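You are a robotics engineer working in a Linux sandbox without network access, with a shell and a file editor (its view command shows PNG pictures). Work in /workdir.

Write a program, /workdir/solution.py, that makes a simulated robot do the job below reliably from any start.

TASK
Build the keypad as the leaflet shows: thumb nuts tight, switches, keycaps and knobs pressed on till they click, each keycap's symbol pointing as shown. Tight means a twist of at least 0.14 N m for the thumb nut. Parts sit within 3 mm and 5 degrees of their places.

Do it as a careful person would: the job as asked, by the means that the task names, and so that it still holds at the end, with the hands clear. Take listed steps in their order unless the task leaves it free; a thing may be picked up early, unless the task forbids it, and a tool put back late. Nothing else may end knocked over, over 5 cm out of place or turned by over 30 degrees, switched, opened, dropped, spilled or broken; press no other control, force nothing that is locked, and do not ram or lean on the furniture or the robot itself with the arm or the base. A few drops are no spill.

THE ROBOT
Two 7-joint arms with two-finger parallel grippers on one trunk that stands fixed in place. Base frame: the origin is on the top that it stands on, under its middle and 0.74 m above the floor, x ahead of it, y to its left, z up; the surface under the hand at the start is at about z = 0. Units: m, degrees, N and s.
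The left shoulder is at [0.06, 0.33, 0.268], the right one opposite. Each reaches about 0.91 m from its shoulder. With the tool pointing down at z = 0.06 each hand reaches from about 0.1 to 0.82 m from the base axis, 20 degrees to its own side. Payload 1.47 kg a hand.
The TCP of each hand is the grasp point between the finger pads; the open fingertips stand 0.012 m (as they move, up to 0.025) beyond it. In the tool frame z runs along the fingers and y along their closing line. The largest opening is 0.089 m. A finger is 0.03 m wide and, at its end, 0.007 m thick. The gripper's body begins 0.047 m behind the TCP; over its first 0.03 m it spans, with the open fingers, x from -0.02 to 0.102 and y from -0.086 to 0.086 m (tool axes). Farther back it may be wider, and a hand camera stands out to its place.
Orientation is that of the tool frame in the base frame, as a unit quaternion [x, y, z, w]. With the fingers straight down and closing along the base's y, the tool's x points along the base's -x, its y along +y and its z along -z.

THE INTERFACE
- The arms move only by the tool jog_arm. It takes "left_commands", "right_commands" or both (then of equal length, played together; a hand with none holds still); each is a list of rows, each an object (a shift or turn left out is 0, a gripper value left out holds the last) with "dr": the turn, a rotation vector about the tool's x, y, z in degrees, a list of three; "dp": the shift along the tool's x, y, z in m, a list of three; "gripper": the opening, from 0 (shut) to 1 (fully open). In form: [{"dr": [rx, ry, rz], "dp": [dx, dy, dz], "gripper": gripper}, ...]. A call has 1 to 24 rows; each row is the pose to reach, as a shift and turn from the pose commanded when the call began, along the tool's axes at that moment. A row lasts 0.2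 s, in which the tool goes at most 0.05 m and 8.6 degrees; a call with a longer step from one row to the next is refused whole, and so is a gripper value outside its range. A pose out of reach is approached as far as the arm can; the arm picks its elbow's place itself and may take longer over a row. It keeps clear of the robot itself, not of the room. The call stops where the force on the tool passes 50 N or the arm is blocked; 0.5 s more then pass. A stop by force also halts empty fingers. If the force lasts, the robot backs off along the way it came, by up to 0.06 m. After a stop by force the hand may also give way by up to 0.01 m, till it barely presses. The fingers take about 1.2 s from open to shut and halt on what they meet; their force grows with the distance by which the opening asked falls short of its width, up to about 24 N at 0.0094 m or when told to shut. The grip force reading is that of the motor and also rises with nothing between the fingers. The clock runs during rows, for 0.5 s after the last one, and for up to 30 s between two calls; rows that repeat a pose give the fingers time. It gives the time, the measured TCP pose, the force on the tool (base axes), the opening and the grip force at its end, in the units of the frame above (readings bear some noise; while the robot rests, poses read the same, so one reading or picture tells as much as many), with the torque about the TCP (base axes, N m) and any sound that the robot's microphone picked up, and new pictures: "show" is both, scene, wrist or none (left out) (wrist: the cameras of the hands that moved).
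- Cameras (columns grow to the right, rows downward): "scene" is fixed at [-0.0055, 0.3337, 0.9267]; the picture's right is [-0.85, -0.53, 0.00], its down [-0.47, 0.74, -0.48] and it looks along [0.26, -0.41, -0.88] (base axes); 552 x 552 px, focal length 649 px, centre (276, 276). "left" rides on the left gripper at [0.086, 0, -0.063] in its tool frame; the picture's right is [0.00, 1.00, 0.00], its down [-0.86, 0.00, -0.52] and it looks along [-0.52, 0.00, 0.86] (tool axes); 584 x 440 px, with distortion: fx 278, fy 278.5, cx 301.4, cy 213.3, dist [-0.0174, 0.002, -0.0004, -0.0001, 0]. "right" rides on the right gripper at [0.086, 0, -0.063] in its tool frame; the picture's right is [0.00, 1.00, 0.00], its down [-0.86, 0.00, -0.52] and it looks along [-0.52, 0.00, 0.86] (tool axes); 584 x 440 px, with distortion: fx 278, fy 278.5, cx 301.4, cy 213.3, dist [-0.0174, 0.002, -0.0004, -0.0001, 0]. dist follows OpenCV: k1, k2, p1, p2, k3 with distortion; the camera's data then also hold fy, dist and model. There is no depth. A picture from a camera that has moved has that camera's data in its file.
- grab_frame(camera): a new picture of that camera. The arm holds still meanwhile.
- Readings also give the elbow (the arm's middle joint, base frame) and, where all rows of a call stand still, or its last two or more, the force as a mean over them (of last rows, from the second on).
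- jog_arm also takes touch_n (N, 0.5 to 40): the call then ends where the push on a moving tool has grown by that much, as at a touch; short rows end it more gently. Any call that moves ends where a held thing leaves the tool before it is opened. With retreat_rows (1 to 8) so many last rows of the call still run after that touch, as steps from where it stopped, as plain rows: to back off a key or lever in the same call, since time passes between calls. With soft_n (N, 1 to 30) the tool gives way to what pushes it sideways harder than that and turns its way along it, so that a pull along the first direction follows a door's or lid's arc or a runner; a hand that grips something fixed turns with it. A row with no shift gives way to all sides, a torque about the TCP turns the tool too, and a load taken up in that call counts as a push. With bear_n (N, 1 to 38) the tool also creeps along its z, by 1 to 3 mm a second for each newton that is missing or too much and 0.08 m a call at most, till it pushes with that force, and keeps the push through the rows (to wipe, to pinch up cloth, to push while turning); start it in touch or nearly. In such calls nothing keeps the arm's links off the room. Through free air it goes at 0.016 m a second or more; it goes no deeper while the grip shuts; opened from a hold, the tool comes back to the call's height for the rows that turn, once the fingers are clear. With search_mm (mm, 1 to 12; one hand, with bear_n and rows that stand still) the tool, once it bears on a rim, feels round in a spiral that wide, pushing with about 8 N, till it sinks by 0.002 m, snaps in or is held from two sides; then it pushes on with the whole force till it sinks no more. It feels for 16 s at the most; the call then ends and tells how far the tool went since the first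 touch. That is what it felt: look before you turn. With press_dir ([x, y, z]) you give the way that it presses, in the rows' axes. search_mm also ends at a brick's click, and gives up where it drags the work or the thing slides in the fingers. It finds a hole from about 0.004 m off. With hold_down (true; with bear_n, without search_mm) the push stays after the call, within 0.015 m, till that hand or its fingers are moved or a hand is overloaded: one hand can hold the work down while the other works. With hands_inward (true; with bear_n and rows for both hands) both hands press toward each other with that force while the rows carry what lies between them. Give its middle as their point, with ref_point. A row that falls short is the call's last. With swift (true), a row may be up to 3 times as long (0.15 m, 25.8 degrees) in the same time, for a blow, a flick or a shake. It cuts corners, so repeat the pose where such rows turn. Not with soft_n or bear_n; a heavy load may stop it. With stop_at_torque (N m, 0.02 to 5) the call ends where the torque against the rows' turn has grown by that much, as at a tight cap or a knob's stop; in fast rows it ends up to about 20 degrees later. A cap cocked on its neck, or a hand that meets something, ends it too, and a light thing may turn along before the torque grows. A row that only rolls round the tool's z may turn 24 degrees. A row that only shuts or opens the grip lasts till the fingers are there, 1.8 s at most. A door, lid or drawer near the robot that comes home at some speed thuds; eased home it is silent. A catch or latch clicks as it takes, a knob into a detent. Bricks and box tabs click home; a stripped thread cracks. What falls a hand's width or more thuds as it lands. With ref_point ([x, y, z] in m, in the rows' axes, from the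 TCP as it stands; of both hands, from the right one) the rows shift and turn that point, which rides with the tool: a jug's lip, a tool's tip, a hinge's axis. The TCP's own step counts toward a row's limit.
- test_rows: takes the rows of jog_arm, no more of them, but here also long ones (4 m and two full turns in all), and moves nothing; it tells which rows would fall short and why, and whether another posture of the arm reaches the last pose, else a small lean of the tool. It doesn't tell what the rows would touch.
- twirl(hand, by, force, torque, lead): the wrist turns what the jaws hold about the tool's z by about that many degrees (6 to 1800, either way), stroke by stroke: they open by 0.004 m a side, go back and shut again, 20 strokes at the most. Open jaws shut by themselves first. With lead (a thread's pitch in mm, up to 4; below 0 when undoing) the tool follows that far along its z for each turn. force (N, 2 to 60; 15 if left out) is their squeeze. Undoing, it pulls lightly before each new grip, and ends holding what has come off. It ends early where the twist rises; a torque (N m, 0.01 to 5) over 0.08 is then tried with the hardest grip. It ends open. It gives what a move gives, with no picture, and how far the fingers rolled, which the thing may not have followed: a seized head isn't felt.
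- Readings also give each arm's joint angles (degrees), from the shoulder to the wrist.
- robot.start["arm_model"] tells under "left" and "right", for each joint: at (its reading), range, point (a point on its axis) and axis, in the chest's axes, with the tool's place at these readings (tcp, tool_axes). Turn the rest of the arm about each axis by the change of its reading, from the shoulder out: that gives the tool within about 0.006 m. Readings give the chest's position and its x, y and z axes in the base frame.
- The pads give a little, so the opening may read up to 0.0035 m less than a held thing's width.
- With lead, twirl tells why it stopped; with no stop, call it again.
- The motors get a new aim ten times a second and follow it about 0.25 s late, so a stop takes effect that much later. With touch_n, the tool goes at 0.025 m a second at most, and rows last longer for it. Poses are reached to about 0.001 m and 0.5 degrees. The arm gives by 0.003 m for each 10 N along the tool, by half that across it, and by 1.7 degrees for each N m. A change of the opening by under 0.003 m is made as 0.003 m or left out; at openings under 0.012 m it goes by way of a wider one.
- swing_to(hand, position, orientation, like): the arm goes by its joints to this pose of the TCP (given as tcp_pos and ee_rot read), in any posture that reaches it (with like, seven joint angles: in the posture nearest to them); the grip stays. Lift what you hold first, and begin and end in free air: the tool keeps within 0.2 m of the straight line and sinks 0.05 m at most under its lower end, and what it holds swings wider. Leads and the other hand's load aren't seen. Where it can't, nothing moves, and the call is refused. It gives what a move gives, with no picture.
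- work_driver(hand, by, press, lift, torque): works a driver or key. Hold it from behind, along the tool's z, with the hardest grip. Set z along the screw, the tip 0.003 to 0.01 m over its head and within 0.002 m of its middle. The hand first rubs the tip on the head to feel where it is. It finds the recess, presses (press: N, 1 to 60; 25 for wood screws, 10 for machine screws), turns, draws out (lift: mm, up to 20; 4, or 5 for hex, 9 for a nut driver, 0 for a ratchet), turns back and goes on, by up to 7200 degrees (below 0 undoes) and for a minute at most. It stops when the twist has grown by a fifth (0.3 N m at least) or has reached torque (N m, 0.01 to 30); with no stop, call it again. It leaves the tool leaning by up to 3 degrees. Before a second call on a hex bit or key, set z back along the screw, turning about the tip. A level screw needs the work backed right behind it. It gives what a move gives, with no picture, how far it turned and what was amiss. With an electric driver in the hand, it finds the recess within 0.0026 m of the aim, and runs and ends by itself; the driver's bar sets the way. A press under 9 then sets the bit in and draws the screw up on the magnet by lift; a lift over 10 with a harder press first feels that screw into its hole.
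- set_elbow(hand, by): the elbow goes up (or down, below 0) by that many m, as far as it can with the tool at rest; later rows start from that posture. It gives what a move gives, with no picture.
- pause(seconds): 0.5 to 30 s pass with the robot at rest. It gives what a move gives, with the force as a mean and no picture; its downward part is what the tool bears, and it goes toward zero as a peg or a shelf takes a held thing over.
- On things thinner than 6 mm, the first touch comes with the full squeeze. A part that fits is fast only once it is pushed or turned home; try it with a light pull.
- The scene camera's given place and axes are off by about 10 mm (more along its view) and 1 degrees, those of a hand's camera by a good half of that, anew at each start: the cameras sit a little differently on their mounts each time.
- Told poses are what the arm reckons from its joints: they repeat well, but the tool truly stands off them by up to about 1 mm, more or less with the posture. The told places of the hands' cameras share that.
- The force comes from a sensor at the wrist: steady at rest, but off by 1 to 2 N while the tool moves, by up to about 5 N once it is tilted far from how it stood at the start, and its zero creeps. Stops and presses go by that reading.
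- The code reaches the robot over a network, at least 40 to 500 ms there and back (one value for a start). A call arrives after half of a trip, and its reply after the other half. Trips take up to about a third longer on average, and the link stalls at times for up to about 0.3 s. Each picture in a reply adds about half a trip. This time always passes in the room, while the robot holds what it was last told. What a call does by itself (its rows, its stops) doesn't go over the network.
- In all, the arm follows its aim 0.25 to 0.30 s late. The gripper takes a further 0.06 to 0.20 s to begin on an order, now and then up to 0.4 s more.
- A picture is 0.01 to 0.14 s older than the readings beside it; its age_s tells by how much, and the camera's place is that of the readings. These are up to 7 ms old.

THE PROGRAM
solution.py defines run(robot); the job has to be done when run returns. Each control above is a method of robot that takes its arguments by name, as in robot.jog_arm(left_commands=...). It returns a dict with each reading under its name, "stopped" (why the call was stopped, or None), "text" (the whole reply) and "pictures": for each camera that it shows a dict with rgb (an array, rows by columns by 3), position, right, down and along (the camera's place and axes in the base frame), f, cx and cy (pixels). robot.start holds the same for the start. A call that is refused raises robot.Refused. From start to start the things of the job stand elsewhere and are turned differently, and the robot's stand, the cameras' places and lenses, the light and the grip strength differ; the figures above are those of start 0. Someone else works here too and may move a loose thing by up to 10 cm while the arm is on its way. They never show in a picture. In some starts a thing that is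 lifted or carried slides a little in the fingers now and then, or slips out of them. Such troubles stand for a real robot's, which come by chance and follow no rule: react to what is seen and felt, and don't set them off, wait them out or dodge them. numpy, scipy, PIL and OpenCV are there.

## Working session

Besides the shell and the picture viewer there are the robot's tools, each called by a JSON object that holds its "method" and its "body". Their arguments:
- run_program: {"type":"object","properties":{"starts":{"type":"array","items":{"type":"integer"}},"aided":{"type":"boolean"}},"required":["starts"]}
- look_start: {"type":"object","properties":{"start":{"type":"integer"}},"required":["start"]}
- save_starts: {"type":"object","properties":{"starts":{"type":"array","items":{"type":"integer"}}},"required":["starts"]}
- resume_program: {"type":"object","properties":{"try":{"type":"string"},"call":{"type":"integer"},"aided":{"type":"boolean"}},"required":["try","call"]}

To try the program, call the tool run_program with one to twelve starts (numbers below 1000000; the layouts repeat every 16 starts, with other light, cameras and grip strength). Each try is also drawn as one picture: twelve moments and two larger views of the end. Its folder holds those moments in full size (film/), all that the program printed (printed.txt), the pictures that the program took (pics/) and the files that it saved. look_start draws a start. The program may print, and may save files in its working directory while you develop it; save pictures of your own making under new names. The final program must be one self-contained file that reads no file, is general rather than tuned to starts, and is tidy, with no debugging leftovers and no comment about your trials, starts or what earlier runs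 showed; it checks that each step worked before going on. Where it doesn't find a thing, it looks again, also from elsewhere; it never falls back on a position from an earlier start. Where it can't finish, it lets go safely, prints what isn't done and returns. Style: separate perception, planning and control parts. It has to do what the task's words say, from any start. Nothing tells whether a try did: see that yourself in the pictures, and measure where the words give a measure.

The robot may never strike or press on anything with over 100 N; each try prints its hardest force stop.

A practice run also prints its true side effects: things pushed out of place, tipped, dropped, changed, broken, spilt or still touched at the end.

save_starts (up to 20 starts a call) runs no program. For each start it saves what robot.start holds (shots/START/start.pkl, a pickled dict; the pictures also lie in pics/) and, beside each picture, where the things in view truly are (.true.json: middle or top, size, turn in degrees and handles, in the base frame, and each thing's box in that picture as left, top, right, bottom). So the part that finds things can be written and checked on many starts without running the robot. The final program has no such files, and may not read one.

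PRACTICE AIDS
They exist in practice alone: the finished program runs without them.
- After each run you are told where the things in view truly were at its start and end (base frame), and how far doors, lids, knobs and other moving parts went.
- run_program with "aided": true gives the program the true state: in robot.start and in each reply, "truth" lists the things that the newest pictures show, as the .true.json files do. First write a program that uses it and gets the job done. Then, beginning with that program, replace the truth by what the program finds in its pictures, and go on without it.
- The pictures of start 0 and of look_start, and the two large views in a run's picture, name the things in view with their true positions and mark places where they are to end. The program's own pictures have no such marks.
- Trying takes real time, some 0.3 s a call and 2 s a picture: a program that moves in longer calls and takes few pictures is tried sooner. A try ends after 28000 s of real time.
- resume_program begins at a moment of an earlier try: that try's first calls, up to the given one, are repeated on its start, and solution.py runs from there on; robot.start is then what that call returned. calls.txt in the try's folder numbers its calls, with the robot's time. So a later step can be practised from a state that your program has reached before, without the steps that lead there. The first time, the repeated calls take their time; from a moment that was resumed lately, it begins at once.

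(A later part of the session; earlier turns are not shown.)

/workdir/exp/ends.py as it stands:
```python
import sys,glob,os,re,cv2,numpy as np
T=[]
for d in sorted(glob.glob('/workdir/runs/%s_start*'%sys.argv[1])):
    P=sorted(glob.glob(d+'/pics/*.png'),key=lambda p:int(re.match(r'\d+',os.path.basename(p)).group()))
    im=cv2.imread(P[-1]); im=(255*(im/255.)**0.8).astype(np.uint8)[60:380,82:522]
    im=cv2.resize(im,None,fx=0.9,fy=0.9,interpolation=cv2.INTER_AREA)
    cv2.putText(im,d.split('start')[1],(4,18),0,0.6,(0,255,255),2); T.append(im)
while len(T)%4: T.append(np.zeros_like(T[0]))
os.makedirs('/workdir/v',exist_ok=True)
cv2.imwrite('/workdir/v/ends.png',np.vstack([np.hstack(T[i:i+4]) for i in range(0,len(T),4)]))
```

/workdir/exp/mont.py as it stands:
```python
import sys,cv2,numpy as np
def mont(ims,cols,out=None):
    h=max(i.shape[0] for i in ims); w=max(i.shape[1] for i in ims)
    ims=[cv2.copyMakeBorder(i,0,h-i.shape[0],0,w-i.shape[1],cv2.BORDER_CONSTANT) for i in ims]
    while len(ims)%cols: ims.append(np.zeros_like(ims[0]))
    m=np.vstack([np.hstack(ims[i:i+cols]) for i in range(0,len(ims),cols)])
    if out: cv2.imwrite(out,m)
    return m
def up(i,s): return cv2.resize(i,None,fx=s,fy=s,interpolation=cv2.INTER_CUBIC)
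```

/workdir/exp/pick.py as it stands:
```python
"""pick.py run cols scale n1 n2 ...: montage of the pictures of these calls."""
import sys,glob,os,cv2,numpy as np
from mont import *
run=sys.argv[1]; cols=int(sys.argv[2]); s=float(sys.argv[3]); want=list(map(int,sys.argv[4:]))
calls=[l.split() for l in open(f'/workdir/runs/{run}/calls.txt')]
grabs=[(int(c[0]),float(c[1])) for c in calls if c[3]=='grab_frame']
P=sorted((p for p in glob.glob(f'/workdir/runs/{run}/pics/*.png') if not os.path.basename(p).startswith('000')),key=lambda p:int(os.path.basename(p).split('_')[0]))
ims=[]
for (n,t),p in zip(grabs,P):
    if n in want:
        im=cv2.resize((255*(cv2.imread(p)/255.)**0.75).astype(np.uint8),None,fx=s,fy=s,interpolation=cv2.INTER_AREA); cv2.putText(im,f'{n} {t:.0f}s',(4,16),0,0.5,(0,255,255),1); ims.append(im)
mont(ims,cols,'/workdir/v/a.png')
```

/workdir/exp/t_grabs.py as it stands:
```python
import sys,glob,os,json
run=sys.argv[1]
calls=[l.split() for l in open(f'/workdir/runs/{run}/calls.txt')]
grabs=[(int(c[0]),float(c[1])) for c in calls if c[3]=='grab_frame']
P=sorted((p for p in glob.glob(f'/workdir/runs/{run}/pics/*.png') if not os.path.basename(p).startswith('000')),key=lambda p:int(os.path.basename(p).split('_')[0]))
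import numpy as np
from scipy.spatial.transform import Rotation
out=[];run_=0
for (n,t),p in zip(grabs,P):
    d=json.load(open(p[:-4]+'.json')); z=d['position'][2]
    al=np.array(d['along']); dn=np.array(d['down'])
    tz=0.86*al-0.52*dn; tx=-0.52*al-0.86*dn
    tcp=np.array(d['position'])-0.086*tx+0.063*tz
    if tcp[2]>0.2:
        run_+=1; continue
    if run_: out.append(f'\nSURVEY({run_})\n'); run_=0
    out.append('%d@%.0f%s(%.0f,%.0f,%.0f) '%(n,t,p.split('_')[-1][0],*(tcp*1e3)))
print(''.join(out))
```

View /workdir/v/a.png

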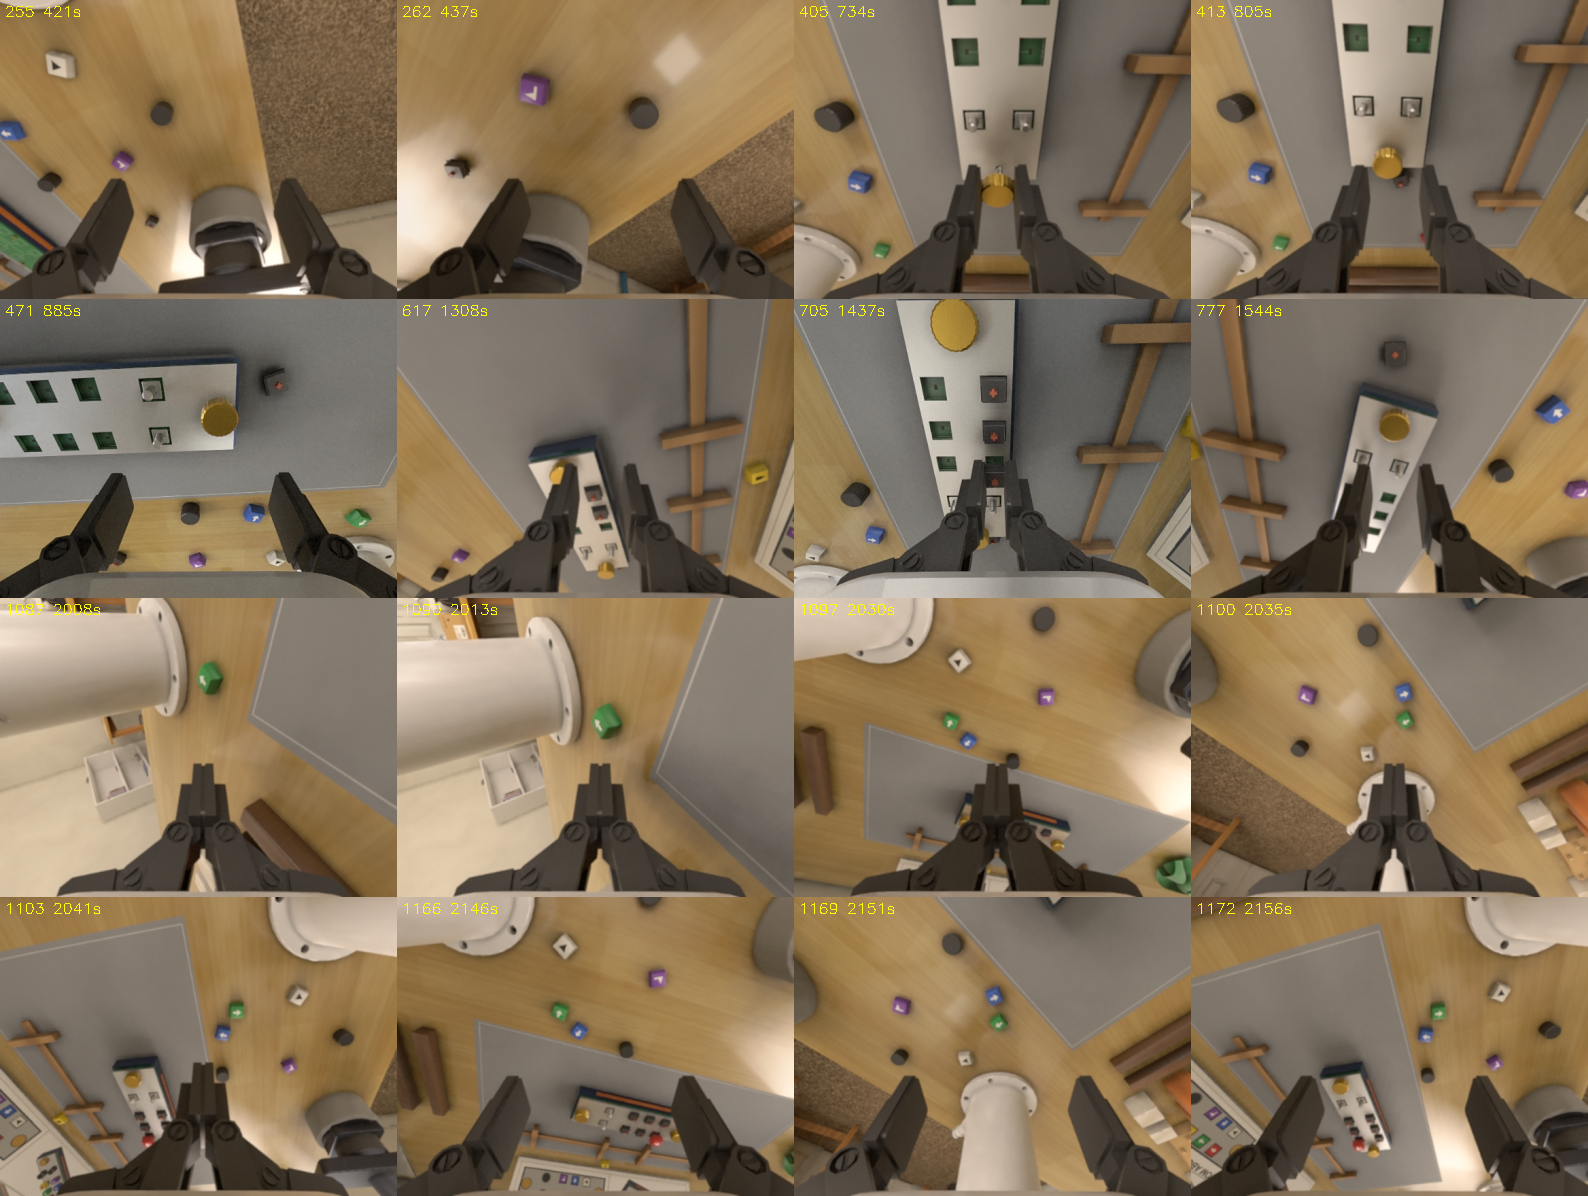

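{"method": "run_program", "body": {"starts": [3008,3009,3010,3011,3012,3013,3014,3015]}}

```text
start 3008: the program ran to its end; ended at 1586 s after 816 calls; force stops 0; side effects: none; picture: runs/063_start3008/film.png
truly, at the start (base frame, m): keypad case middle [0.28, -0.07, 0.017], turned -84.0 degrees; brass weight middle [0.102, 0.217, 0.005], turned -28.0 degrees; circuit board middle [0.422, -0.161, 0.027], turned 80.0 degrees; switch plate middle [0.44, -0.163, 0.016], turned -89.0 degrees; thumb nut middle [0.362, -0.013, 0.007], turned 139.0 degrees; thumb nut middle [0.197, -0.23, 0.007], turned 1.0 degrees; key switch middle [0.369, 0.049, 0.008], turned -96.0 degrees; key switch middle [0.151, -0.056, 0.008], turned 3.0 degrees; key switch middle [0.375, 0.257, 0.008], turned -97.0 degrees; key switch middle [0.196, -0.059, 0.008], turned -4.0 degrees; key switch middle [0.207, 0.239, 0.008], turned -131.0 degrees; key switch middle [0.232, 0.101, 0.008], turned 145.0 degrees; red keycap middle [0.374, -0.082, 0.006], turned 68.0 degrees; green keycap middle [0.104, -0.261, 0.006], turned 126.0 degrees; yellow keycap middle [0.286, -0.209, 0.006], turned 85.0 degrees; white keycap middle [0.369, -0.3, 0.006], turned 14.0 degrees
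truly, at the end (base frame, m): keypad case middle [0.279, -0.068, 0.017], turned -83.0 degrees; circuit board middle [0.279, -0.068, 0.029], turned -83.0 degrees; switch plate middle [0.279, -0.068, 0.025], turned -83.0 degrees; thumb nut middle [0.269, 0.015, 0.033], turned 101.0 degrees; thumb nut middle [0.289, -0.152, 0.033], turned -23.0 degrees; key switch middle [0.255, -0.018, 0.029], turned -83.0 degrees; key switch middle [0.294, -0.042, 0.029], turned -83.0 degrees; key switch middle [0.258, -0.046, 0.029], turned -173.0 degrees; key switch middle [0.297, -0.07, 0.029], turned 7.0 degrees; key switch middle [0.261, -0.074, 0.029], turned -174.0 degrees; key switch middle [0.291, -0.014, 0.029], turned 97.0 degrees; red keycap middle [0.291, -0.014, 0.039], turned -84.0 degrees; green keycap middle [0.294, -0.042, 0.039], turned -83.0 degrees; yellow keycap middle [0.297, -0.07, 0.039], turned -83.0 degrees; white keycap middle [0.255, -0.018, 0.039], turned -83.0 degrees; blue keycap middle [0.258, -0.046, 0.039], turned -83.0 degrees
Trying again, as no plate is in sight.
The keypad is built.

start 3009: the program ran to its end; ended at 1490 s after 785 calls; force stops 0; side effects: none; picture: runs/063_start3009/film.png
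truly, at the start (base frame, m): keypad case middle [0.349, -0.055, 0.017], turned -90.0 degrees; brass weight middle [0.136, 0.133, 0.005], turned 129.0 degrees; circuit board middle [0.35, 0.186, 0.01], turned 32.0 degrees; switch plate middle [0.452, -0.15, 0.016], turned -91.0 degrees; thumb nut middle [0.171, -0.182, 0.007], turned -31.0 degrees; thumb nut middle [0.115, -0.184, 0.007], turned 94.0 degrees; key switch middle [0.209, -0.004, 0.008], turned 88.0 degrees; key switch middle [0.089, 0.206, 0.008], turned 60.0 degrees; key switch middle [0.122, -0.139, 0.008], turned -74.0 degrees; key switch middle [0.162, 0.023, 0.008], turned 57.0 degrees; key switch middle [0.206, 0.093, 0.008], turned -30.0 degrees; red keycap middle [0.074, -0.185, 0.006], turned 25.0 degrees; green keycap middle [0.236, 0.054, 0.006], turned 71.0 degrees; yellow keycap middle [0.354, -0.345, 0.006], turned 15.0 degrees; white keycap middle [0.205, -0.055, 0.006], turned 165.0 degrees; blue keycap middle [0.242, -0.233, 0.006], turned 148.0 degrees
truly, at the end (base frame, m): keypad case middle [0.348, -0.058, 0.017], turned -91.0 degrees; circuit board middle [0.348, -0.057, 0.029], turned -91.0 degrees; switch plate middle [0.348, -0.058, 0.025], turned -91.0 degrees; thumb nut middle [0.349, 0.026, 0.033], turned -156.0 degrees; thumb nut middle [0.346, -0.142, 0.033], turned -102.0 degrees; key switch middle [0.366, -0.062, 0.029], turned 89.0 degrees; key switch middle [0.331, -0.005, 0.029], turned -91.0 degrees; key switch middle [0.33, -0.061, 0.029], turned 89.0 degrees; key switch middle [0.33, -0.033, 0.029], turned -1.0 degrees; key switch middle [0.367, -0.006, 0.029], turned -1.0 degrees; key switch middle [0.366, -0.034, 0.029], turned -91.0 degrees; red keycap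 middle [0.367, -0.006, 0.039], turned -91.0 degrees; green keycap middle [0.366, -0.034, 0.039], turned -90.0 degrees; yellow keycap middle [0.366, -0.062, 0.039], turned -91.0 degrees; white keycap middle [0.331, -0.005, 0.039], turned -91.0 degrees; blue keycap middle [0.33, -0.033, 0.039], turned -91.0 degrees
Trying again, as the blue keycap has shifted in the fingers.
The keypad is built.

start 3010: the program ran to its end; ended at 1596 s after 894 calls; force stops 0; side effects: none; picture: runs/063_start3010/film.png
truly, at the start (base frame, m): keypad case middle [0.283, -0.03, 0.017], turned -88.0 degrees; brass weight middle [0.391, 0.22, 0.005], turned 35.0 degrees; circuit board middle [0.439, -0.032, 0.023], turned 107.0 degrees; switch plate middle [0.46, -0.198, 0.016], turned -86.0 degrees; thumb nut middle [0.251, -0.272, 0.007], turned 58.0 degrees; thumb nut middle [0.13, -0.222, 0.007], turned -114.0 degrees; key switch middle [0.193, 0.232, 0.008], turned 176.0 degrees; key switch middle [0.126, 0.212, 0.008], turned -13.0 degrees; key switch middle [0.264, 0.314, 0.008], turned 53.0 degrees; key switch middle [0.222, 0.039, 0.008], turned -99.0 degrees; key switch middle [0.125, -0.034, 0.008], turned -94.0 degrees; key switch middle [0.344, 0.053, 0.008], turned 179.0 degrees; red keycap middle [0.144, -0.095, 0.006], turned -6.0 degrees; green keycap middle [0.237, -0.323, 0.006], turned 56.0 degrees; yellow keycap middle [0.289, -0.201, 0.006], turned -13.0 degrees; white keycap middle [0.288, -0.338, 0.006], turned -77.0 degrees
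truly, at the end (base frame, m): keypad case middle [0.281, -0.029, 0.017], turned -90.0 degrees; circuit board middle [0.281, -0.029, 0.029], turned -90.0 degrees; switch plate middle [0.281, -0.028, 0.025], turned -90.0 degrees; thumb nut middle [0.28, 0.055, 0.033], turned -43.0 degrees; thumb nut middle [0.281, -0.113, 0.033], turned -108.0 degrees; key switch middle [0.263, -0.004, 0.029], turned 180.0 degrees; key switch middle [0.263, -0.032, 0.029], turned 0.0 degrees; key switch middle [0.263, 0.024, 0.029], turned 0.0 degrees; key switch middle [0.299, -0.032, 0.029], turned -180.0 degrees; key switch middle [0.299, -0.004, 0.029], turned -90.0 degrees; key switch middle [0.299, 0.024, 0.029], turned -180.0 degrees; red keycap middle [0.299, 0.024, 0.039], turned -90.0 degrees; green keycap middle [0.299, -0.004, 0.039], turned -90.0 degrees; yellow keycap middle [0.299, -0.032, 0.039], turned -89.0 degrees; white keycap middle [0.263, 0.024, 0.039], turned -90.0 degrees; blue keycap middle [0.263, -0.004, 0.039], turned -90.0 degrees
Trying again, as the thumb nut isn't where it was.
Trying again, as the red keycap slipped out of the fingers.
The keypad is built.

start 3011: the program ran to its end; ended at 1335 s after 684 calls; force stops 0; side effects: none; picture: runs/063_start3011/film.png
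truly, at the start (base frame, m): keypad case middle [0.328, -0.062, 0.017], turned -83.0 degrees; brass weight middle [0.363, 0.132, 0.005], turned -98.0 degrees; circuit board middle [0.162, -0.097, 0.02], turned 121.0 degrees; switch plate middle [0.435, -0.155, 0.016], turned -90.0 degrees; thumb nut middle [0.176, 0.088, 0.007], turned -139.0 degrees; key switch middle [0.497, 0.09, 0.008], turned 96.0 degrees; key switch middle [0.242, 0.159, 0.008], turned 134.0 degrees; key switch middle [0.353, 0.233, 0.008], turned 104.0 degrees; key switch middle [0.242, 0.059, 0.008], turned 127.0 degrees; key switch middle [0.294, 0.093, 0.008], turned -44.0 degrees; key switch middle [0.247, 0.206, 0.008], turned -115.0 degrees; red keycap middle [0.356, -0.303, 0.006], turned -161.0 degrees; green keycap middle [0.217, -0.062, 0.006], turned -112.0 degrees; yellow keycap middle [0.358, -0.347, 0.006], turned -4.0 degrees; white keycap middle [0.276, -0.269, 0.006], turned 81.0 degrees; purple keycap middle [0.324, -0.204, 0.006], turned -115.0 degrees
truly, at the end (base frame, m): keypad case middle [0.327, -0.062, 0.017], turned -84.0 degrees; circuit board middle [0.328, -0.061, 0.029], turned -84.0 degrees; switch plate middle [0.327, -0.061, 0.025], turned -84.0 degrees; thumb nut middle [0.318, 0.022, 0.033], turned 116.0 degrees; thumb nut middle [0.336, -0.145, 0.033], turned -123.0 degrees; key switch middle [0.307, -0.039, 0.029], turned 96.0 degrees; key switch middle [0.346, -0.063, 0.029], turned 96.0 degrees; key switch middle [0.304, -0.011, 0.029], turned 96.0 degrees; key switch middle [0.343, -0.035, 0.029], turned -84.0 degrees; key switch middle [0.31, -0.067, 0.029], turned -173.0 degrees; green keycap middle [0.343, -0.035, 0.039], turned -84.0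 degrees; blue keycap middle [0.307, -0.039, 0.039], turned -83.0 degrees; teal block middle [0.362, -0.497, 0.043], turned -90.0 degrees; orange block middle [0.296, -0.497, 0.03], turned -90.0 degrees; teal block middle [0.362, -0.564, 0.043], turned -90.0 degrees; black block middle [0.428, -0.497, 0.055], turned -90.0 degrees
The keypad is built.

start 3012: the program ran to its end; ended at 1265 s after 764 calls; force stops 0; side effects: none; picture: runs/063_start3012/film.png
truly, at the start (base frame, m): keypad case middle [0.276, 0.071, 0.017], turned -99.0 degrees; brass weight middle [0.292, 0.356, 0.005], turned 164.0 degrees; circuit board middle [0.331, 0.259, 0.017], turned -14.0 degrees; switch plate middle [0.443, -0.039, 0.016], turned -94.0 degrees; thumb nut middle [0.234, -0.143, 0.007], turned 38.0 degrees; thumb nut middle [0.089, -0.126, 0.007], turned 27.0 degrees; key switch middle [0.136, 0.228, 0.008], turned -10.0 degrees; key switch middle [0.366, 0.046, 0.008], turned 74.0 degrees; key switch middle [0.124, 0.181, 0.008], turned -103.0 degrees; key switch middle [0.079, 0.148, 0.008], turned -80.0 degrees; key switch middle [0.12, 0.116, 0.008], turned 92.0 degrees; key switch middle [0.376, 0.146, 0.008], turned 106.0 degrees; red keycap middle [0.229, -0.059, 0.006], turned 44.0 degrees; green keycap middle [0.153, -0.135, 0.006], turned 175.0 degrees; yellow keycap middle [0.286, -0.082, 0.006], turned -21.0 degrees; white keycap middle [0.178, -0.214, 0.006], turned -68.0 degrees
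truly, at the end (base frame, m): keypad case middle [0.274, 0.073, 0.017], turned -99.0 degrees; circuit board middle [0.273, 0.073, 0.029], turned -99.0 degrees; switch plate middle [0.273, 0.073, 0.025], turned -99.0 degrees; thumb nut middle [0.287, 0.156, 0.033], turned 15.0 degrees; thumb nut middle [0.26, -0.01, 0.033], turned 53.0 degrees; key switch middle [0.255, 0.072, 0.029], turned -9.0 degrees; key switch middle [0.3, 0.122, 0.029], turned 81.0 degrees; key switch middle [0.26, 0.1, 0.029], turned -99.0 degrees; key switch middle [0.291, 0.066, 0.029], turned -99.0 degrees; key switch middle [0.264, 0.128, 0.029], turned 81.0 degrees; key switch middle [0.295, 0.094, 0.029], turned 80.0 degrees; red keycap middle [0.3, 0.122, 0.039], turned -99.0 degrees; green keycap middle [0.295, 0.094, 0.039], turned -99.0 degrees; yellow keycap middle [0.291, 0.066, 0.039], turned -99.0 degrees; white keycap middle [0.264, 0.128, 0.039], turned -99.0 degrees; blue keycap middle [0.26, 0.1, 0.039], turned -99.0 degrees
Trying again, as the switch isn't where it was.
The keypad is built.

start 3013: the program ran to its end; ended at 1528 s after 849 calls; force stops 0; side effects: none; picture: runs/063_start3013/film.png
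truly, at the start (base frame, m): keypad case middle [0.14, 0.106, 0.017], turned 63.0 degrees; brass weight middle [0.265, 0.214, 0.005], turned -115.0 degrees; circuit board middle [0.426, 0.238, 0.02], turned 120.0 degrees; switch plate middle [0.436, -0.105, 0.016], turned -90.0 degrees; thumb nut middle [0.362, -0.095, 0.007], turned 59.0 degrees; thumb nut middle [0.243, 0.031, 0.007], turned -14.0 degrees; key switch middle [0.155, 0.327, 0.008], turned -94.0 degrees; key switch middle [0.36, 0.0, 0.008], turned 89.0 degrees; key switch middle [0.127, -0.047, 0.008], turned 89.0 degrees; key switch middle [0.338, -0.204, 0.008], turned -65.0 degrees; key switch middle [0.28, 0.338, 0.008], turned 5.0 degrees; key switch middle [0.292, 0.041, 0.008], turned -13.0 degrees; red keycap middle [0.449, -0.254, 0.006], turned 115.0 degrees; green keycap middle [0.275, -0.16, 0.006], turned -128.0 degrees; yellow keycap middle [0.432, -0.322, 0.006], turned 28.0 degrees; white keycap middle [0.231, -0.116, 0.006], turned 84.0 degrees
truly, at the end (base frame, m): keypad case middle [0.215, 0.11, 0.017], turned -2.0 degrees; circuit board middle [0.215, 0.11, 0.029], turned -2.0 degrees; switch plate middle [0.215, 0.11, 0.025], turned -2.0 degrees; thumb nut middle [0.299, 0.107, 0.033], turned 25.0 degrees; thumb nut middle [0.131, 0.112, 0.033], turned -78.0 degrees; key switch middle [0.218, 0.092, 0.029], turned 178.0 degrees; key switch middle [0.163, 0.129, 0.029], turned 88.0 degrees; key switch middle [0.219, 0.128, 0.029], turned 88.0 degrees; key switch middle [0.162, 0.093, 0.029], turned -2.0 degrees; key switch middle [0.19, 0.093, 0.029], turned -2.0 degrees; key switch middle [0.191, 0.129, 0.029], turned -2.0 degrees; red keycap middle [0.163, 0.129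, 0.039], turned -1.0 degrees; green keycap middle [0.191, 0.129, 0.039], turned -2.0 degrees; yellow keycap middle [0.219, 0.128, 0.039], turned -2.0 degrees; white keycap middle [0.162, 0.093, 0.039], turned -2.0 degrees; blue keycap middle [0.19, 0.093, 0.039], turned -2.0 degrees
Trying again, as the switch isn't where it was.
The keypad is built.

start 3014: the program ran to its end; ended at 1565 s after 838 calls; force stops 0; side effects: none; picture: runs/063_start3014/film.png
truly, at the start (base frame, m): keypad case middle [0.283, 0.049, 0.017], turned -91.0 degrees; brass weight middle [0.152, 0.232, 0.005], turned -37.0 degrees; circuit board middle [0.483, 0.017, 0.019], turned 92.0 degrees; switch plate middle [0.432, -0.034, 0.016], turned -88.0 degrees; thumb nut middle [0.307, -0.135, 0.007], turned 171.0 degrees; thumb nut middle [0.36, -0.192, 0.007], turned -100.0 degrees; key switch middle [0.361, 0.3, 0.008], turned 11.0 degrees; key switch middle [0.278, 0.214, 0.008], turned -175.0 degrees; key switch middle [0.36, 0.202, 0.008], turned 40.0 degrees; key switch middle [0.23, 0.332, 0.008], turned 18.0 degrees; key switch middle [0.182, 0.17, 0.008], turned 137.0 degrees; key switch middle [0.161, 0.311, 0.008], turned -129.0 degrees; yellow keycap middle [0.216, -0.012, 0.006], turned -79.0 degrees; white keycap middle [0.148, -0.035, 0.006], turned -110.0 degrees; blue keycap middle [0.209, 0.064, 0.006], turned 3.0 degrees; purple keycap middle [0.24, -0.249, 0.006], turned 13.0 degrees
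truly, at the end (base frame, m): keypad case middle [0.282, 0.048, 0.017], turned -90.0 degrees; circuit board middle [0.282, 0.048, 0.029], turned -90.0 degrees; switch plate middle [0.282, 0.048, 0.025], turned -90.0 degrees; thumb nut middle [0.282, -0.036, 0.033], turned 180.0 degrees; thumb nut middle [0.282, 0.132, 0.033], turned -127.0 degrees; key switch middle [0.3, 0.044, 0.029], turned 0.0 degrees; key switch middle [0.3, 0.1, 0.029], turned -180.0 degrees; key switch middle [0.264, 0.072, 0.029], turned 0.0 degrees; key switch middle [0.264, 0.1, 0.029], turned 90.0 degrees; key switch middle [0.264, 0.044, 0.029], turned -180.0 degrees; red keycap middle [0.3, 0.1, 0.039], turned -89.0 degrees; green keycap middle [0.3, 0.072, 0.039], turned -90.0 degrees; yellow keycap middle [0.3, 0.044, 0.039], turned -89.0 degrees; white keycap middle [0.264, 0.1, 0.039], turned -90.0 degrees; blue keycap middle [0.264, 0.072, 0.039], turned -90.0 degrees; purple keycap middle [0.264, 0.044, 0.039], turned -90.0 degrees
Trying again, as the switch isn't where it was.
The keypad is built.

start 3015: the program ran to its end; ended at 1451 s after 796 calls; force stops 0; side effects: none; picture: runs/063_start3015/film.png
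truly, at the start (base frame, m): keypad case middle [0.259, 0.045, 0.017], turned -87.0 degrees; brass weight middle [0.155, 0.214, 0.005], turned 173.0 degrees; circuit board middle [0.374, 0.331, 0.01], turned 13.0 degrees; switch plate middle [0.385, -0.055, 0.016], turned -90.0 degrees; thumb nut middle [0.062, -0.157, 0.007], turned 24.0 degrees; thumb nut middle [0.157, -0.106, 0.007], turned -128.0 degrees; key switch middle [0.321, 0.095, 0.008], turned -62.0 degrees; key switch middle [0.32, 0.051, 0.008], turned 167.0 degrees; key switch middle [0.262, 0.197, 0.008], turned 126.0 degrees; key switch middle [0.263, 0.249, 0.008], turned -48.0 degrees; key switch middle [0.299, 0.354, 0.008], turned -76.0 degrees; key switch middle [0.078, 0.163, 0.008], turned -166.0 degrees; red keycap middle [0.112, -0.033, 0.006], turned 31.0 degrees; green keycap middle [0.376, -0.25, 0.006], turned -161.0 degrees; yellow keycap middle [0.095, -0.102, 0.006], turned 101.0 degrees; white keycap middle [0.162, 0.047, 0.006], turned -130.0 degrees
truly, at the end (base frame, m): keypad case middle [0.258, 0.043, 0.017], turned -87.0 degrees; circuit board middle [0.258, 0.043, 0.029], turned -87.0 degrees; switch plate middle [0.257, 0.043, 0.025], turned -88.0 degrees; thumb nut middle [0.262, -0.041, 0.033], turned -124.0 degrees; thumb nut middle [0.254, 0.127, 0.033], turned 132.0 degrees; key switch middle [0.274, 0.068, 0.029], turned -177.0 degrees; key switch middle [0.273, 0.096, 0.029], turned 93.0 degrees; key switch middle [0.276, 0.04, 0.029], turned 92.0 degrees; key switch middle [0.238, 0.066, 0.029], turned -88.0 degrees; key switch middle [0.237, 0.094, 0.029], turned -178.0 degrees; key switch middle [0.24, 0.038, 0.029], turned -88.0 degrees; red keycap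 middle [0.273, 0.096, 0.039], turned -87.0 degrees; green keycap middle [0.274, 0.068, 0.039], turned -88.0 degrees; yellow keycap middle [0.276, 0.04, 0.039], turned -87.0 degrees; white keycap middle [0.237, 0.094, 0.039], turned -88.0 degrees; blue keycap middle [0.238, 0.066, 0.039], turned -88.0 degrees
Trying again, as the switch isn't where it was.
The keypad is built.
```

```bash
cd /workdir; python3 exp/ends.py 063
```

```text
(no output)
```

View /workdir/v/ends.png

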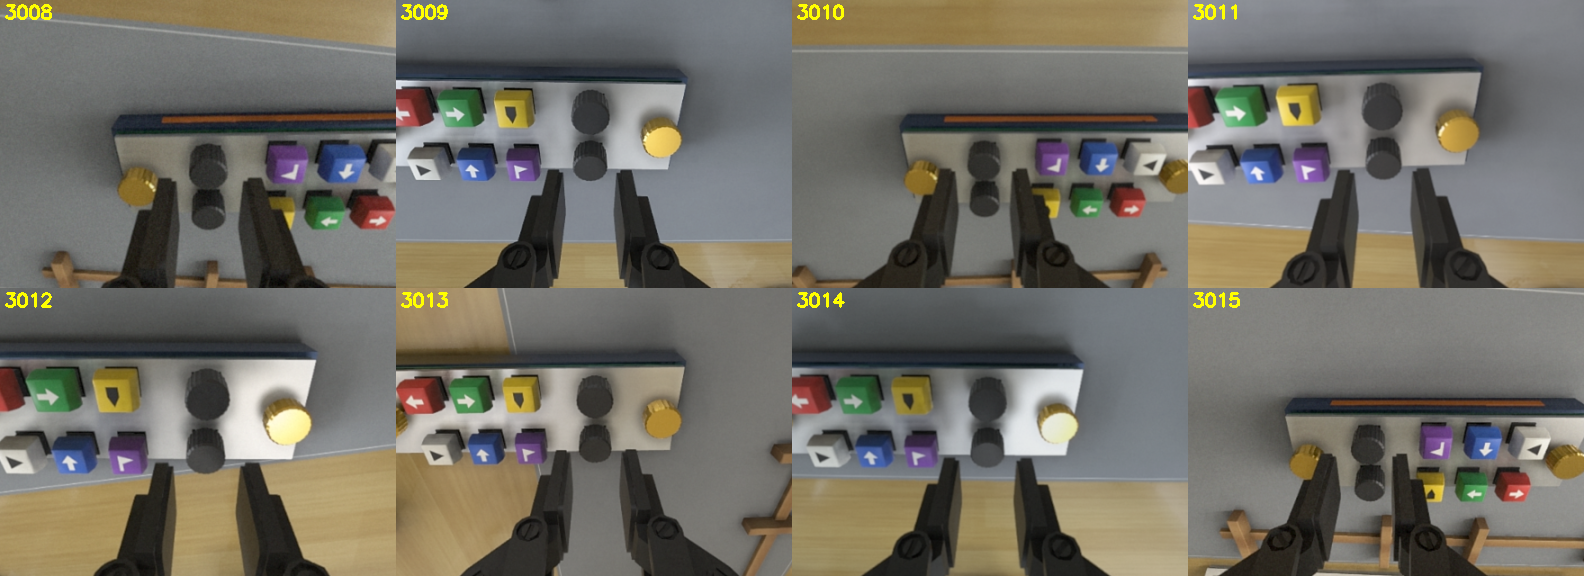

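View /workdir/runs/063_start3013/film.png

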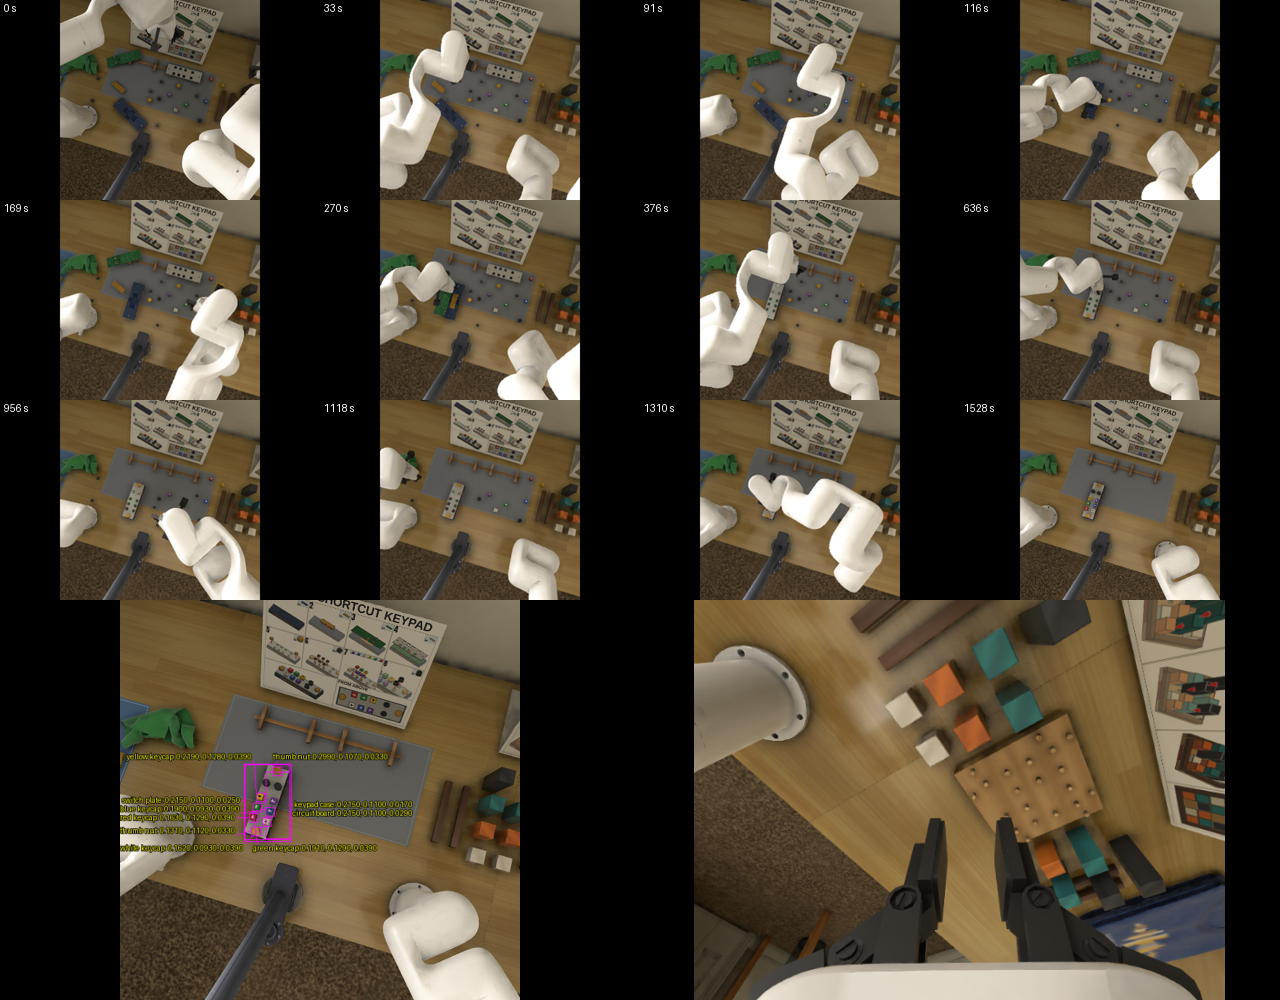

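```bash
cd /workdir/exp; for s in 3012 3013 3014 3015; do echo "== $s"; python3 t_grabs.py 063_start$s | awk '/SURVEY/{print prev; print; getline; print substr($0,1,330); prev=substr($0,length($0)-110); next} {prev=""}' ; done
```

```text
== 3012

SURVEY(16)
59@92l(291,357,85) 62@96l(292,356,49) 65@100l(291,356,30) 70@105l(275,73,57) 89@139r(367,248,97) 92@143r(372,247,61) 95@147r(373,247,41) 99@152r(314,19,82) 102@153r(224,33,83) 107@160r(269,27,106) 112@164r(444,-40,89) 115@169r(443,-40,53) 118@173r(444,-41,33) 122@176r(320,63,72) 125@178r(230,77,73) 130@185r(276,69,97) 
,-40,89) 115@169r(443,-40,53) 118@173r(444,-41,33) 122@176r(320,63,72) 125@178r(230,77,73) 130@185r(276,69,97) 
SURVEY(16)
188@262l(269,-82,84) 191@267l(234,-143,49) 194@270l(234,-143,29) 199@275l(287,154,73) 206@344l(288,155,81) 214@380l(287,155,80) 219@386l(72,-137,84) 222@391l(89,-127,49) 225@394l(89,-127,29) 230@399l(263,-11,72) 237@460l(263,-11,80) 248@507l(261,-10,82) 256@534l(261,-10,80) 260@537l(287,156,81) 268@612l(287,157,81) 272@616l(260,
,147,52) 328@714l(377,147,31) 333@718l(296,94,67) 345@731l(296,96,84) 350@739l(49,113,88) 353@743l(119,115,53) 
SURVEY(16)
408@816r(156,98,107) 411@820r(258,177,67) 414@821r(185,101,67) 419@834r(91,77,86) 422@839r(79,146,51) 425@843r(78,147,31) 430@847r(290,66,67) 439@858r(290,66,83) 444@863r(192,104,87) 447@867r(183,174,51) 450@871r(183,174,30) 455@874r(264,123,65) 465@886r(263,122,83) 470@891r(107,112,86) 473@895r(124,180,51) 476@899r(124,180,31) 
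== 3013

SURVEY(16)
60@101l(140,106,81) 63@106l(141,106,46) 66@110l(141,106,26) 
60@101l(140,106,81) 63@106l(141,106,46) 66@110l(141,106,26) 
SURVEY(16)
130@212l(264,215,86) 133@217l(265,216,49) 136@221l(265,215,30) 141@226l(215,109,57) 157@256l(404,286,93) 160@260l(404,282,59) 163@265l(404,279,39) 167@270l(260,155,84) 170@273l(260,65,84) 175@281l(258,109,108) 182@292r(437,-106,86) 185@296r(436,-106,52) 188@302r(436,-105,32) 192@307r(215,64,73) 195@309r(216,154,73) 200@317r(215,
,86) 185@296r(436,-106,52) 188@302r(436,-105,32) 192@307r(215,64,73) 195@309r(216,154,73) 200@317r(215,110,97) 
SURVEY(16)
263@405l(173,32,84) 266@410l(244,32,49) 269@414l(243,32,29) 274@418l(130,110,72) 281@487l(130,109,81) 286@496l(431,-96,85) 289@500l(363,-95,49) 292@504l(363,-96,29) 297@509l(299,110,72) 304@585l(300,111,80) 312@642l(300,110,81) 316@646l(133,110,80) 341@736r(132,111,79) 349@762r(129,112,78) 353@765r(297,110,78) 361@822r(296,110,7
361,0,52) 389@874l(361,1,32) 394@879l(164,130,67) 403@890l(164,131,83) 408@896l(225,57,86) 411@902l(293,41,51) 
SURVEY(16)
467@984r(160,-60,65) 470@987r(202,-27,66) 473@990r(202,-80,65) 480@1008l(148,22,87) 483@1014l(213,-3,52) 486@1018l(213,-3,32) 491@1022l(191,129,67) 502@1036l(191,129,84) 507@1043l(83,-45,87) 510@1048l(127,-46,51) 513@1053l(128,-46,31) 518@1057l(219,129,66) 526@1067l(219,129,84) 533@1080r(305,-139,84) 536@1085r(336,-203,49) 539@1
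== 3014

SURVEY(16)
62@104l(181,212,82) 65@108l(169,221,50) 68@113l(159,227,31) 82@141l(214,-107,84) 85@146l(214,-105,49) 88@150l(214,-105,29) 93@156l(282,50,57) 110@190l(494,62,98) 113@195l(483,62,65) 116@199l(473,61,48) 127@216l(230,-116,88) 130@221l(230,-117,53) 133@225l(230,-116,32) 137@232l(237,5,82) 140@234l(327,4,82) 145@242l(282,5,107) 150@
,-34,88) 153@252l(431,-34,54) 156@257l(432,-33,35) 160@260l(328,48,75) 163@262l(238,50,76) 169@272l(283,49,99) 
SURVEY(16)
225@350r(395,-131,83) 228@355r(360,-193,48) 231@359r(361,-192,28) 236@365r(286,134,71) 243@431r(286,132,79) 251@489r(286,132,79) 256@497r(273,-196,83) 259@502r(308,-135,48) 262@506r(308,-136,29) 267@510r(283,-36,72) 274@581r(283,-37,79) 282@629r(284,-37,79) 286@633r(286,131,79) 294@692r(286,133,80) 298@695r(285,-35,80) 306@759r(
2) 467@1002l(298,289,32) 472@1007l(265,72,68) 481@1019l(264,73,85) 487@1031l(266,222,57) 490@1036l(190,286,38) 
SURVEY(16)
555@1140l(221,341,158) 558@1146l(201,384,158) 561@1151l(187,430,158) 566@1164l(184,382,81) 569@1168l(188,385,49) 572@1173l(181,376,31) 582@1193l(335,229,87) 585@1197l(301,291,52) 588@1202l(300,290,32) 593@1207l(265,44,67) 601@1217l(264,44,84) 608@1230r(122,-139,81) 611@1234r(129,-121,46) 614@1238r(129,-120,26) 619@1243r(301,100,
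== 3015

SURVEY(16)
59@100l(192,209,81) 62@104l(177,211,49) 65@108l(165,212,31) 76@126l(227,-130,85) 79@130l(228,-130,50) 82@134l(228,-130,29) 87@139l(259,45,58) 103@168l(418,341,87) 106@172l(418,340,52) 109@176l(418,340,33) 114@188l(308,2,83) 117@190l(218,-2,83) 122@198l(262,0,108) 127@206l(386,-55,90) 130@210l(386,-54,54) 133@215l(387,-54,35) 137
,-55,90) 130@210l(386,-54,54) 133@215l(387,-54,35) 137@219l(304,46,76) 140@221l(215,43,75) 145@229l(260,45,99) 
SURVEY(16)
207@313r(122,-46,83) 210@318r(157,-105,48) 213@322r(157,-105,28) 218@326r(254,129,71) 226@394r(255,129,79) 234@451r(255,129,79) 240@464r(147,-108,79) 243@468r(73,-151,47) 246@472r(63,-156,29) 257@497r(197,-185,83) 260@501r(179,-117,48) 263@505r(178,-118,28) 268@509r(261,-39,70) 275@579r(262,-39,80) 283@627r(261,-40,79) 287@630r(
3,249,52) 437@944l(263,250,32) 442@950l(240,65,68) 451@962l(239,67,84) 460@975l(67,205,81) 463@980l(81,153,49) 
SURVEY(16)
519@1066r(1,140,66) 526@1072r(31,132,107) 533@1089l(22,206,81) 536@1094l(22,199,48) 539@1098l(19,210,30) 549@1118l(256,274,86) 552@1122l(288,243,51) 555@1126l(288,244,32) 560@1132l(241,38,67) 572@1147l(241,39,84) 577@1155l(55,-73,84) 580@1159l(112,-34,48) 583@1163l(112,-34,29) 588@1170l(274,97,73) 596@1180l(274,97,92) 603@1190r(
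```

```bash
cd /workdir/exp; python3 pick.py 063_start3012 2 0.68 350 353; cp ../v/a.png ../v/a1.png; python3 pick.py 063_start3013 2 0.68 408 411; cp ../v/a.png ../v/a2.png; python3 pick.py 063_start3014 2 0.68 487 490; cp ../v/a.png ../v/a3.png; python3 pick.py 063_start3015 2 0.68 460 463; python3 -c "
import cv2,numpy as np
I=[cv2.imread('/workdir/v/%s.png'%n) for n in ('a1','a2','a3','a')]
cv2.imwrite('/workdir/v/a.png',np.vstack([np.hstack(I[:2]),np.hstack(I[2:])]))"
```

```text
(no output)
```

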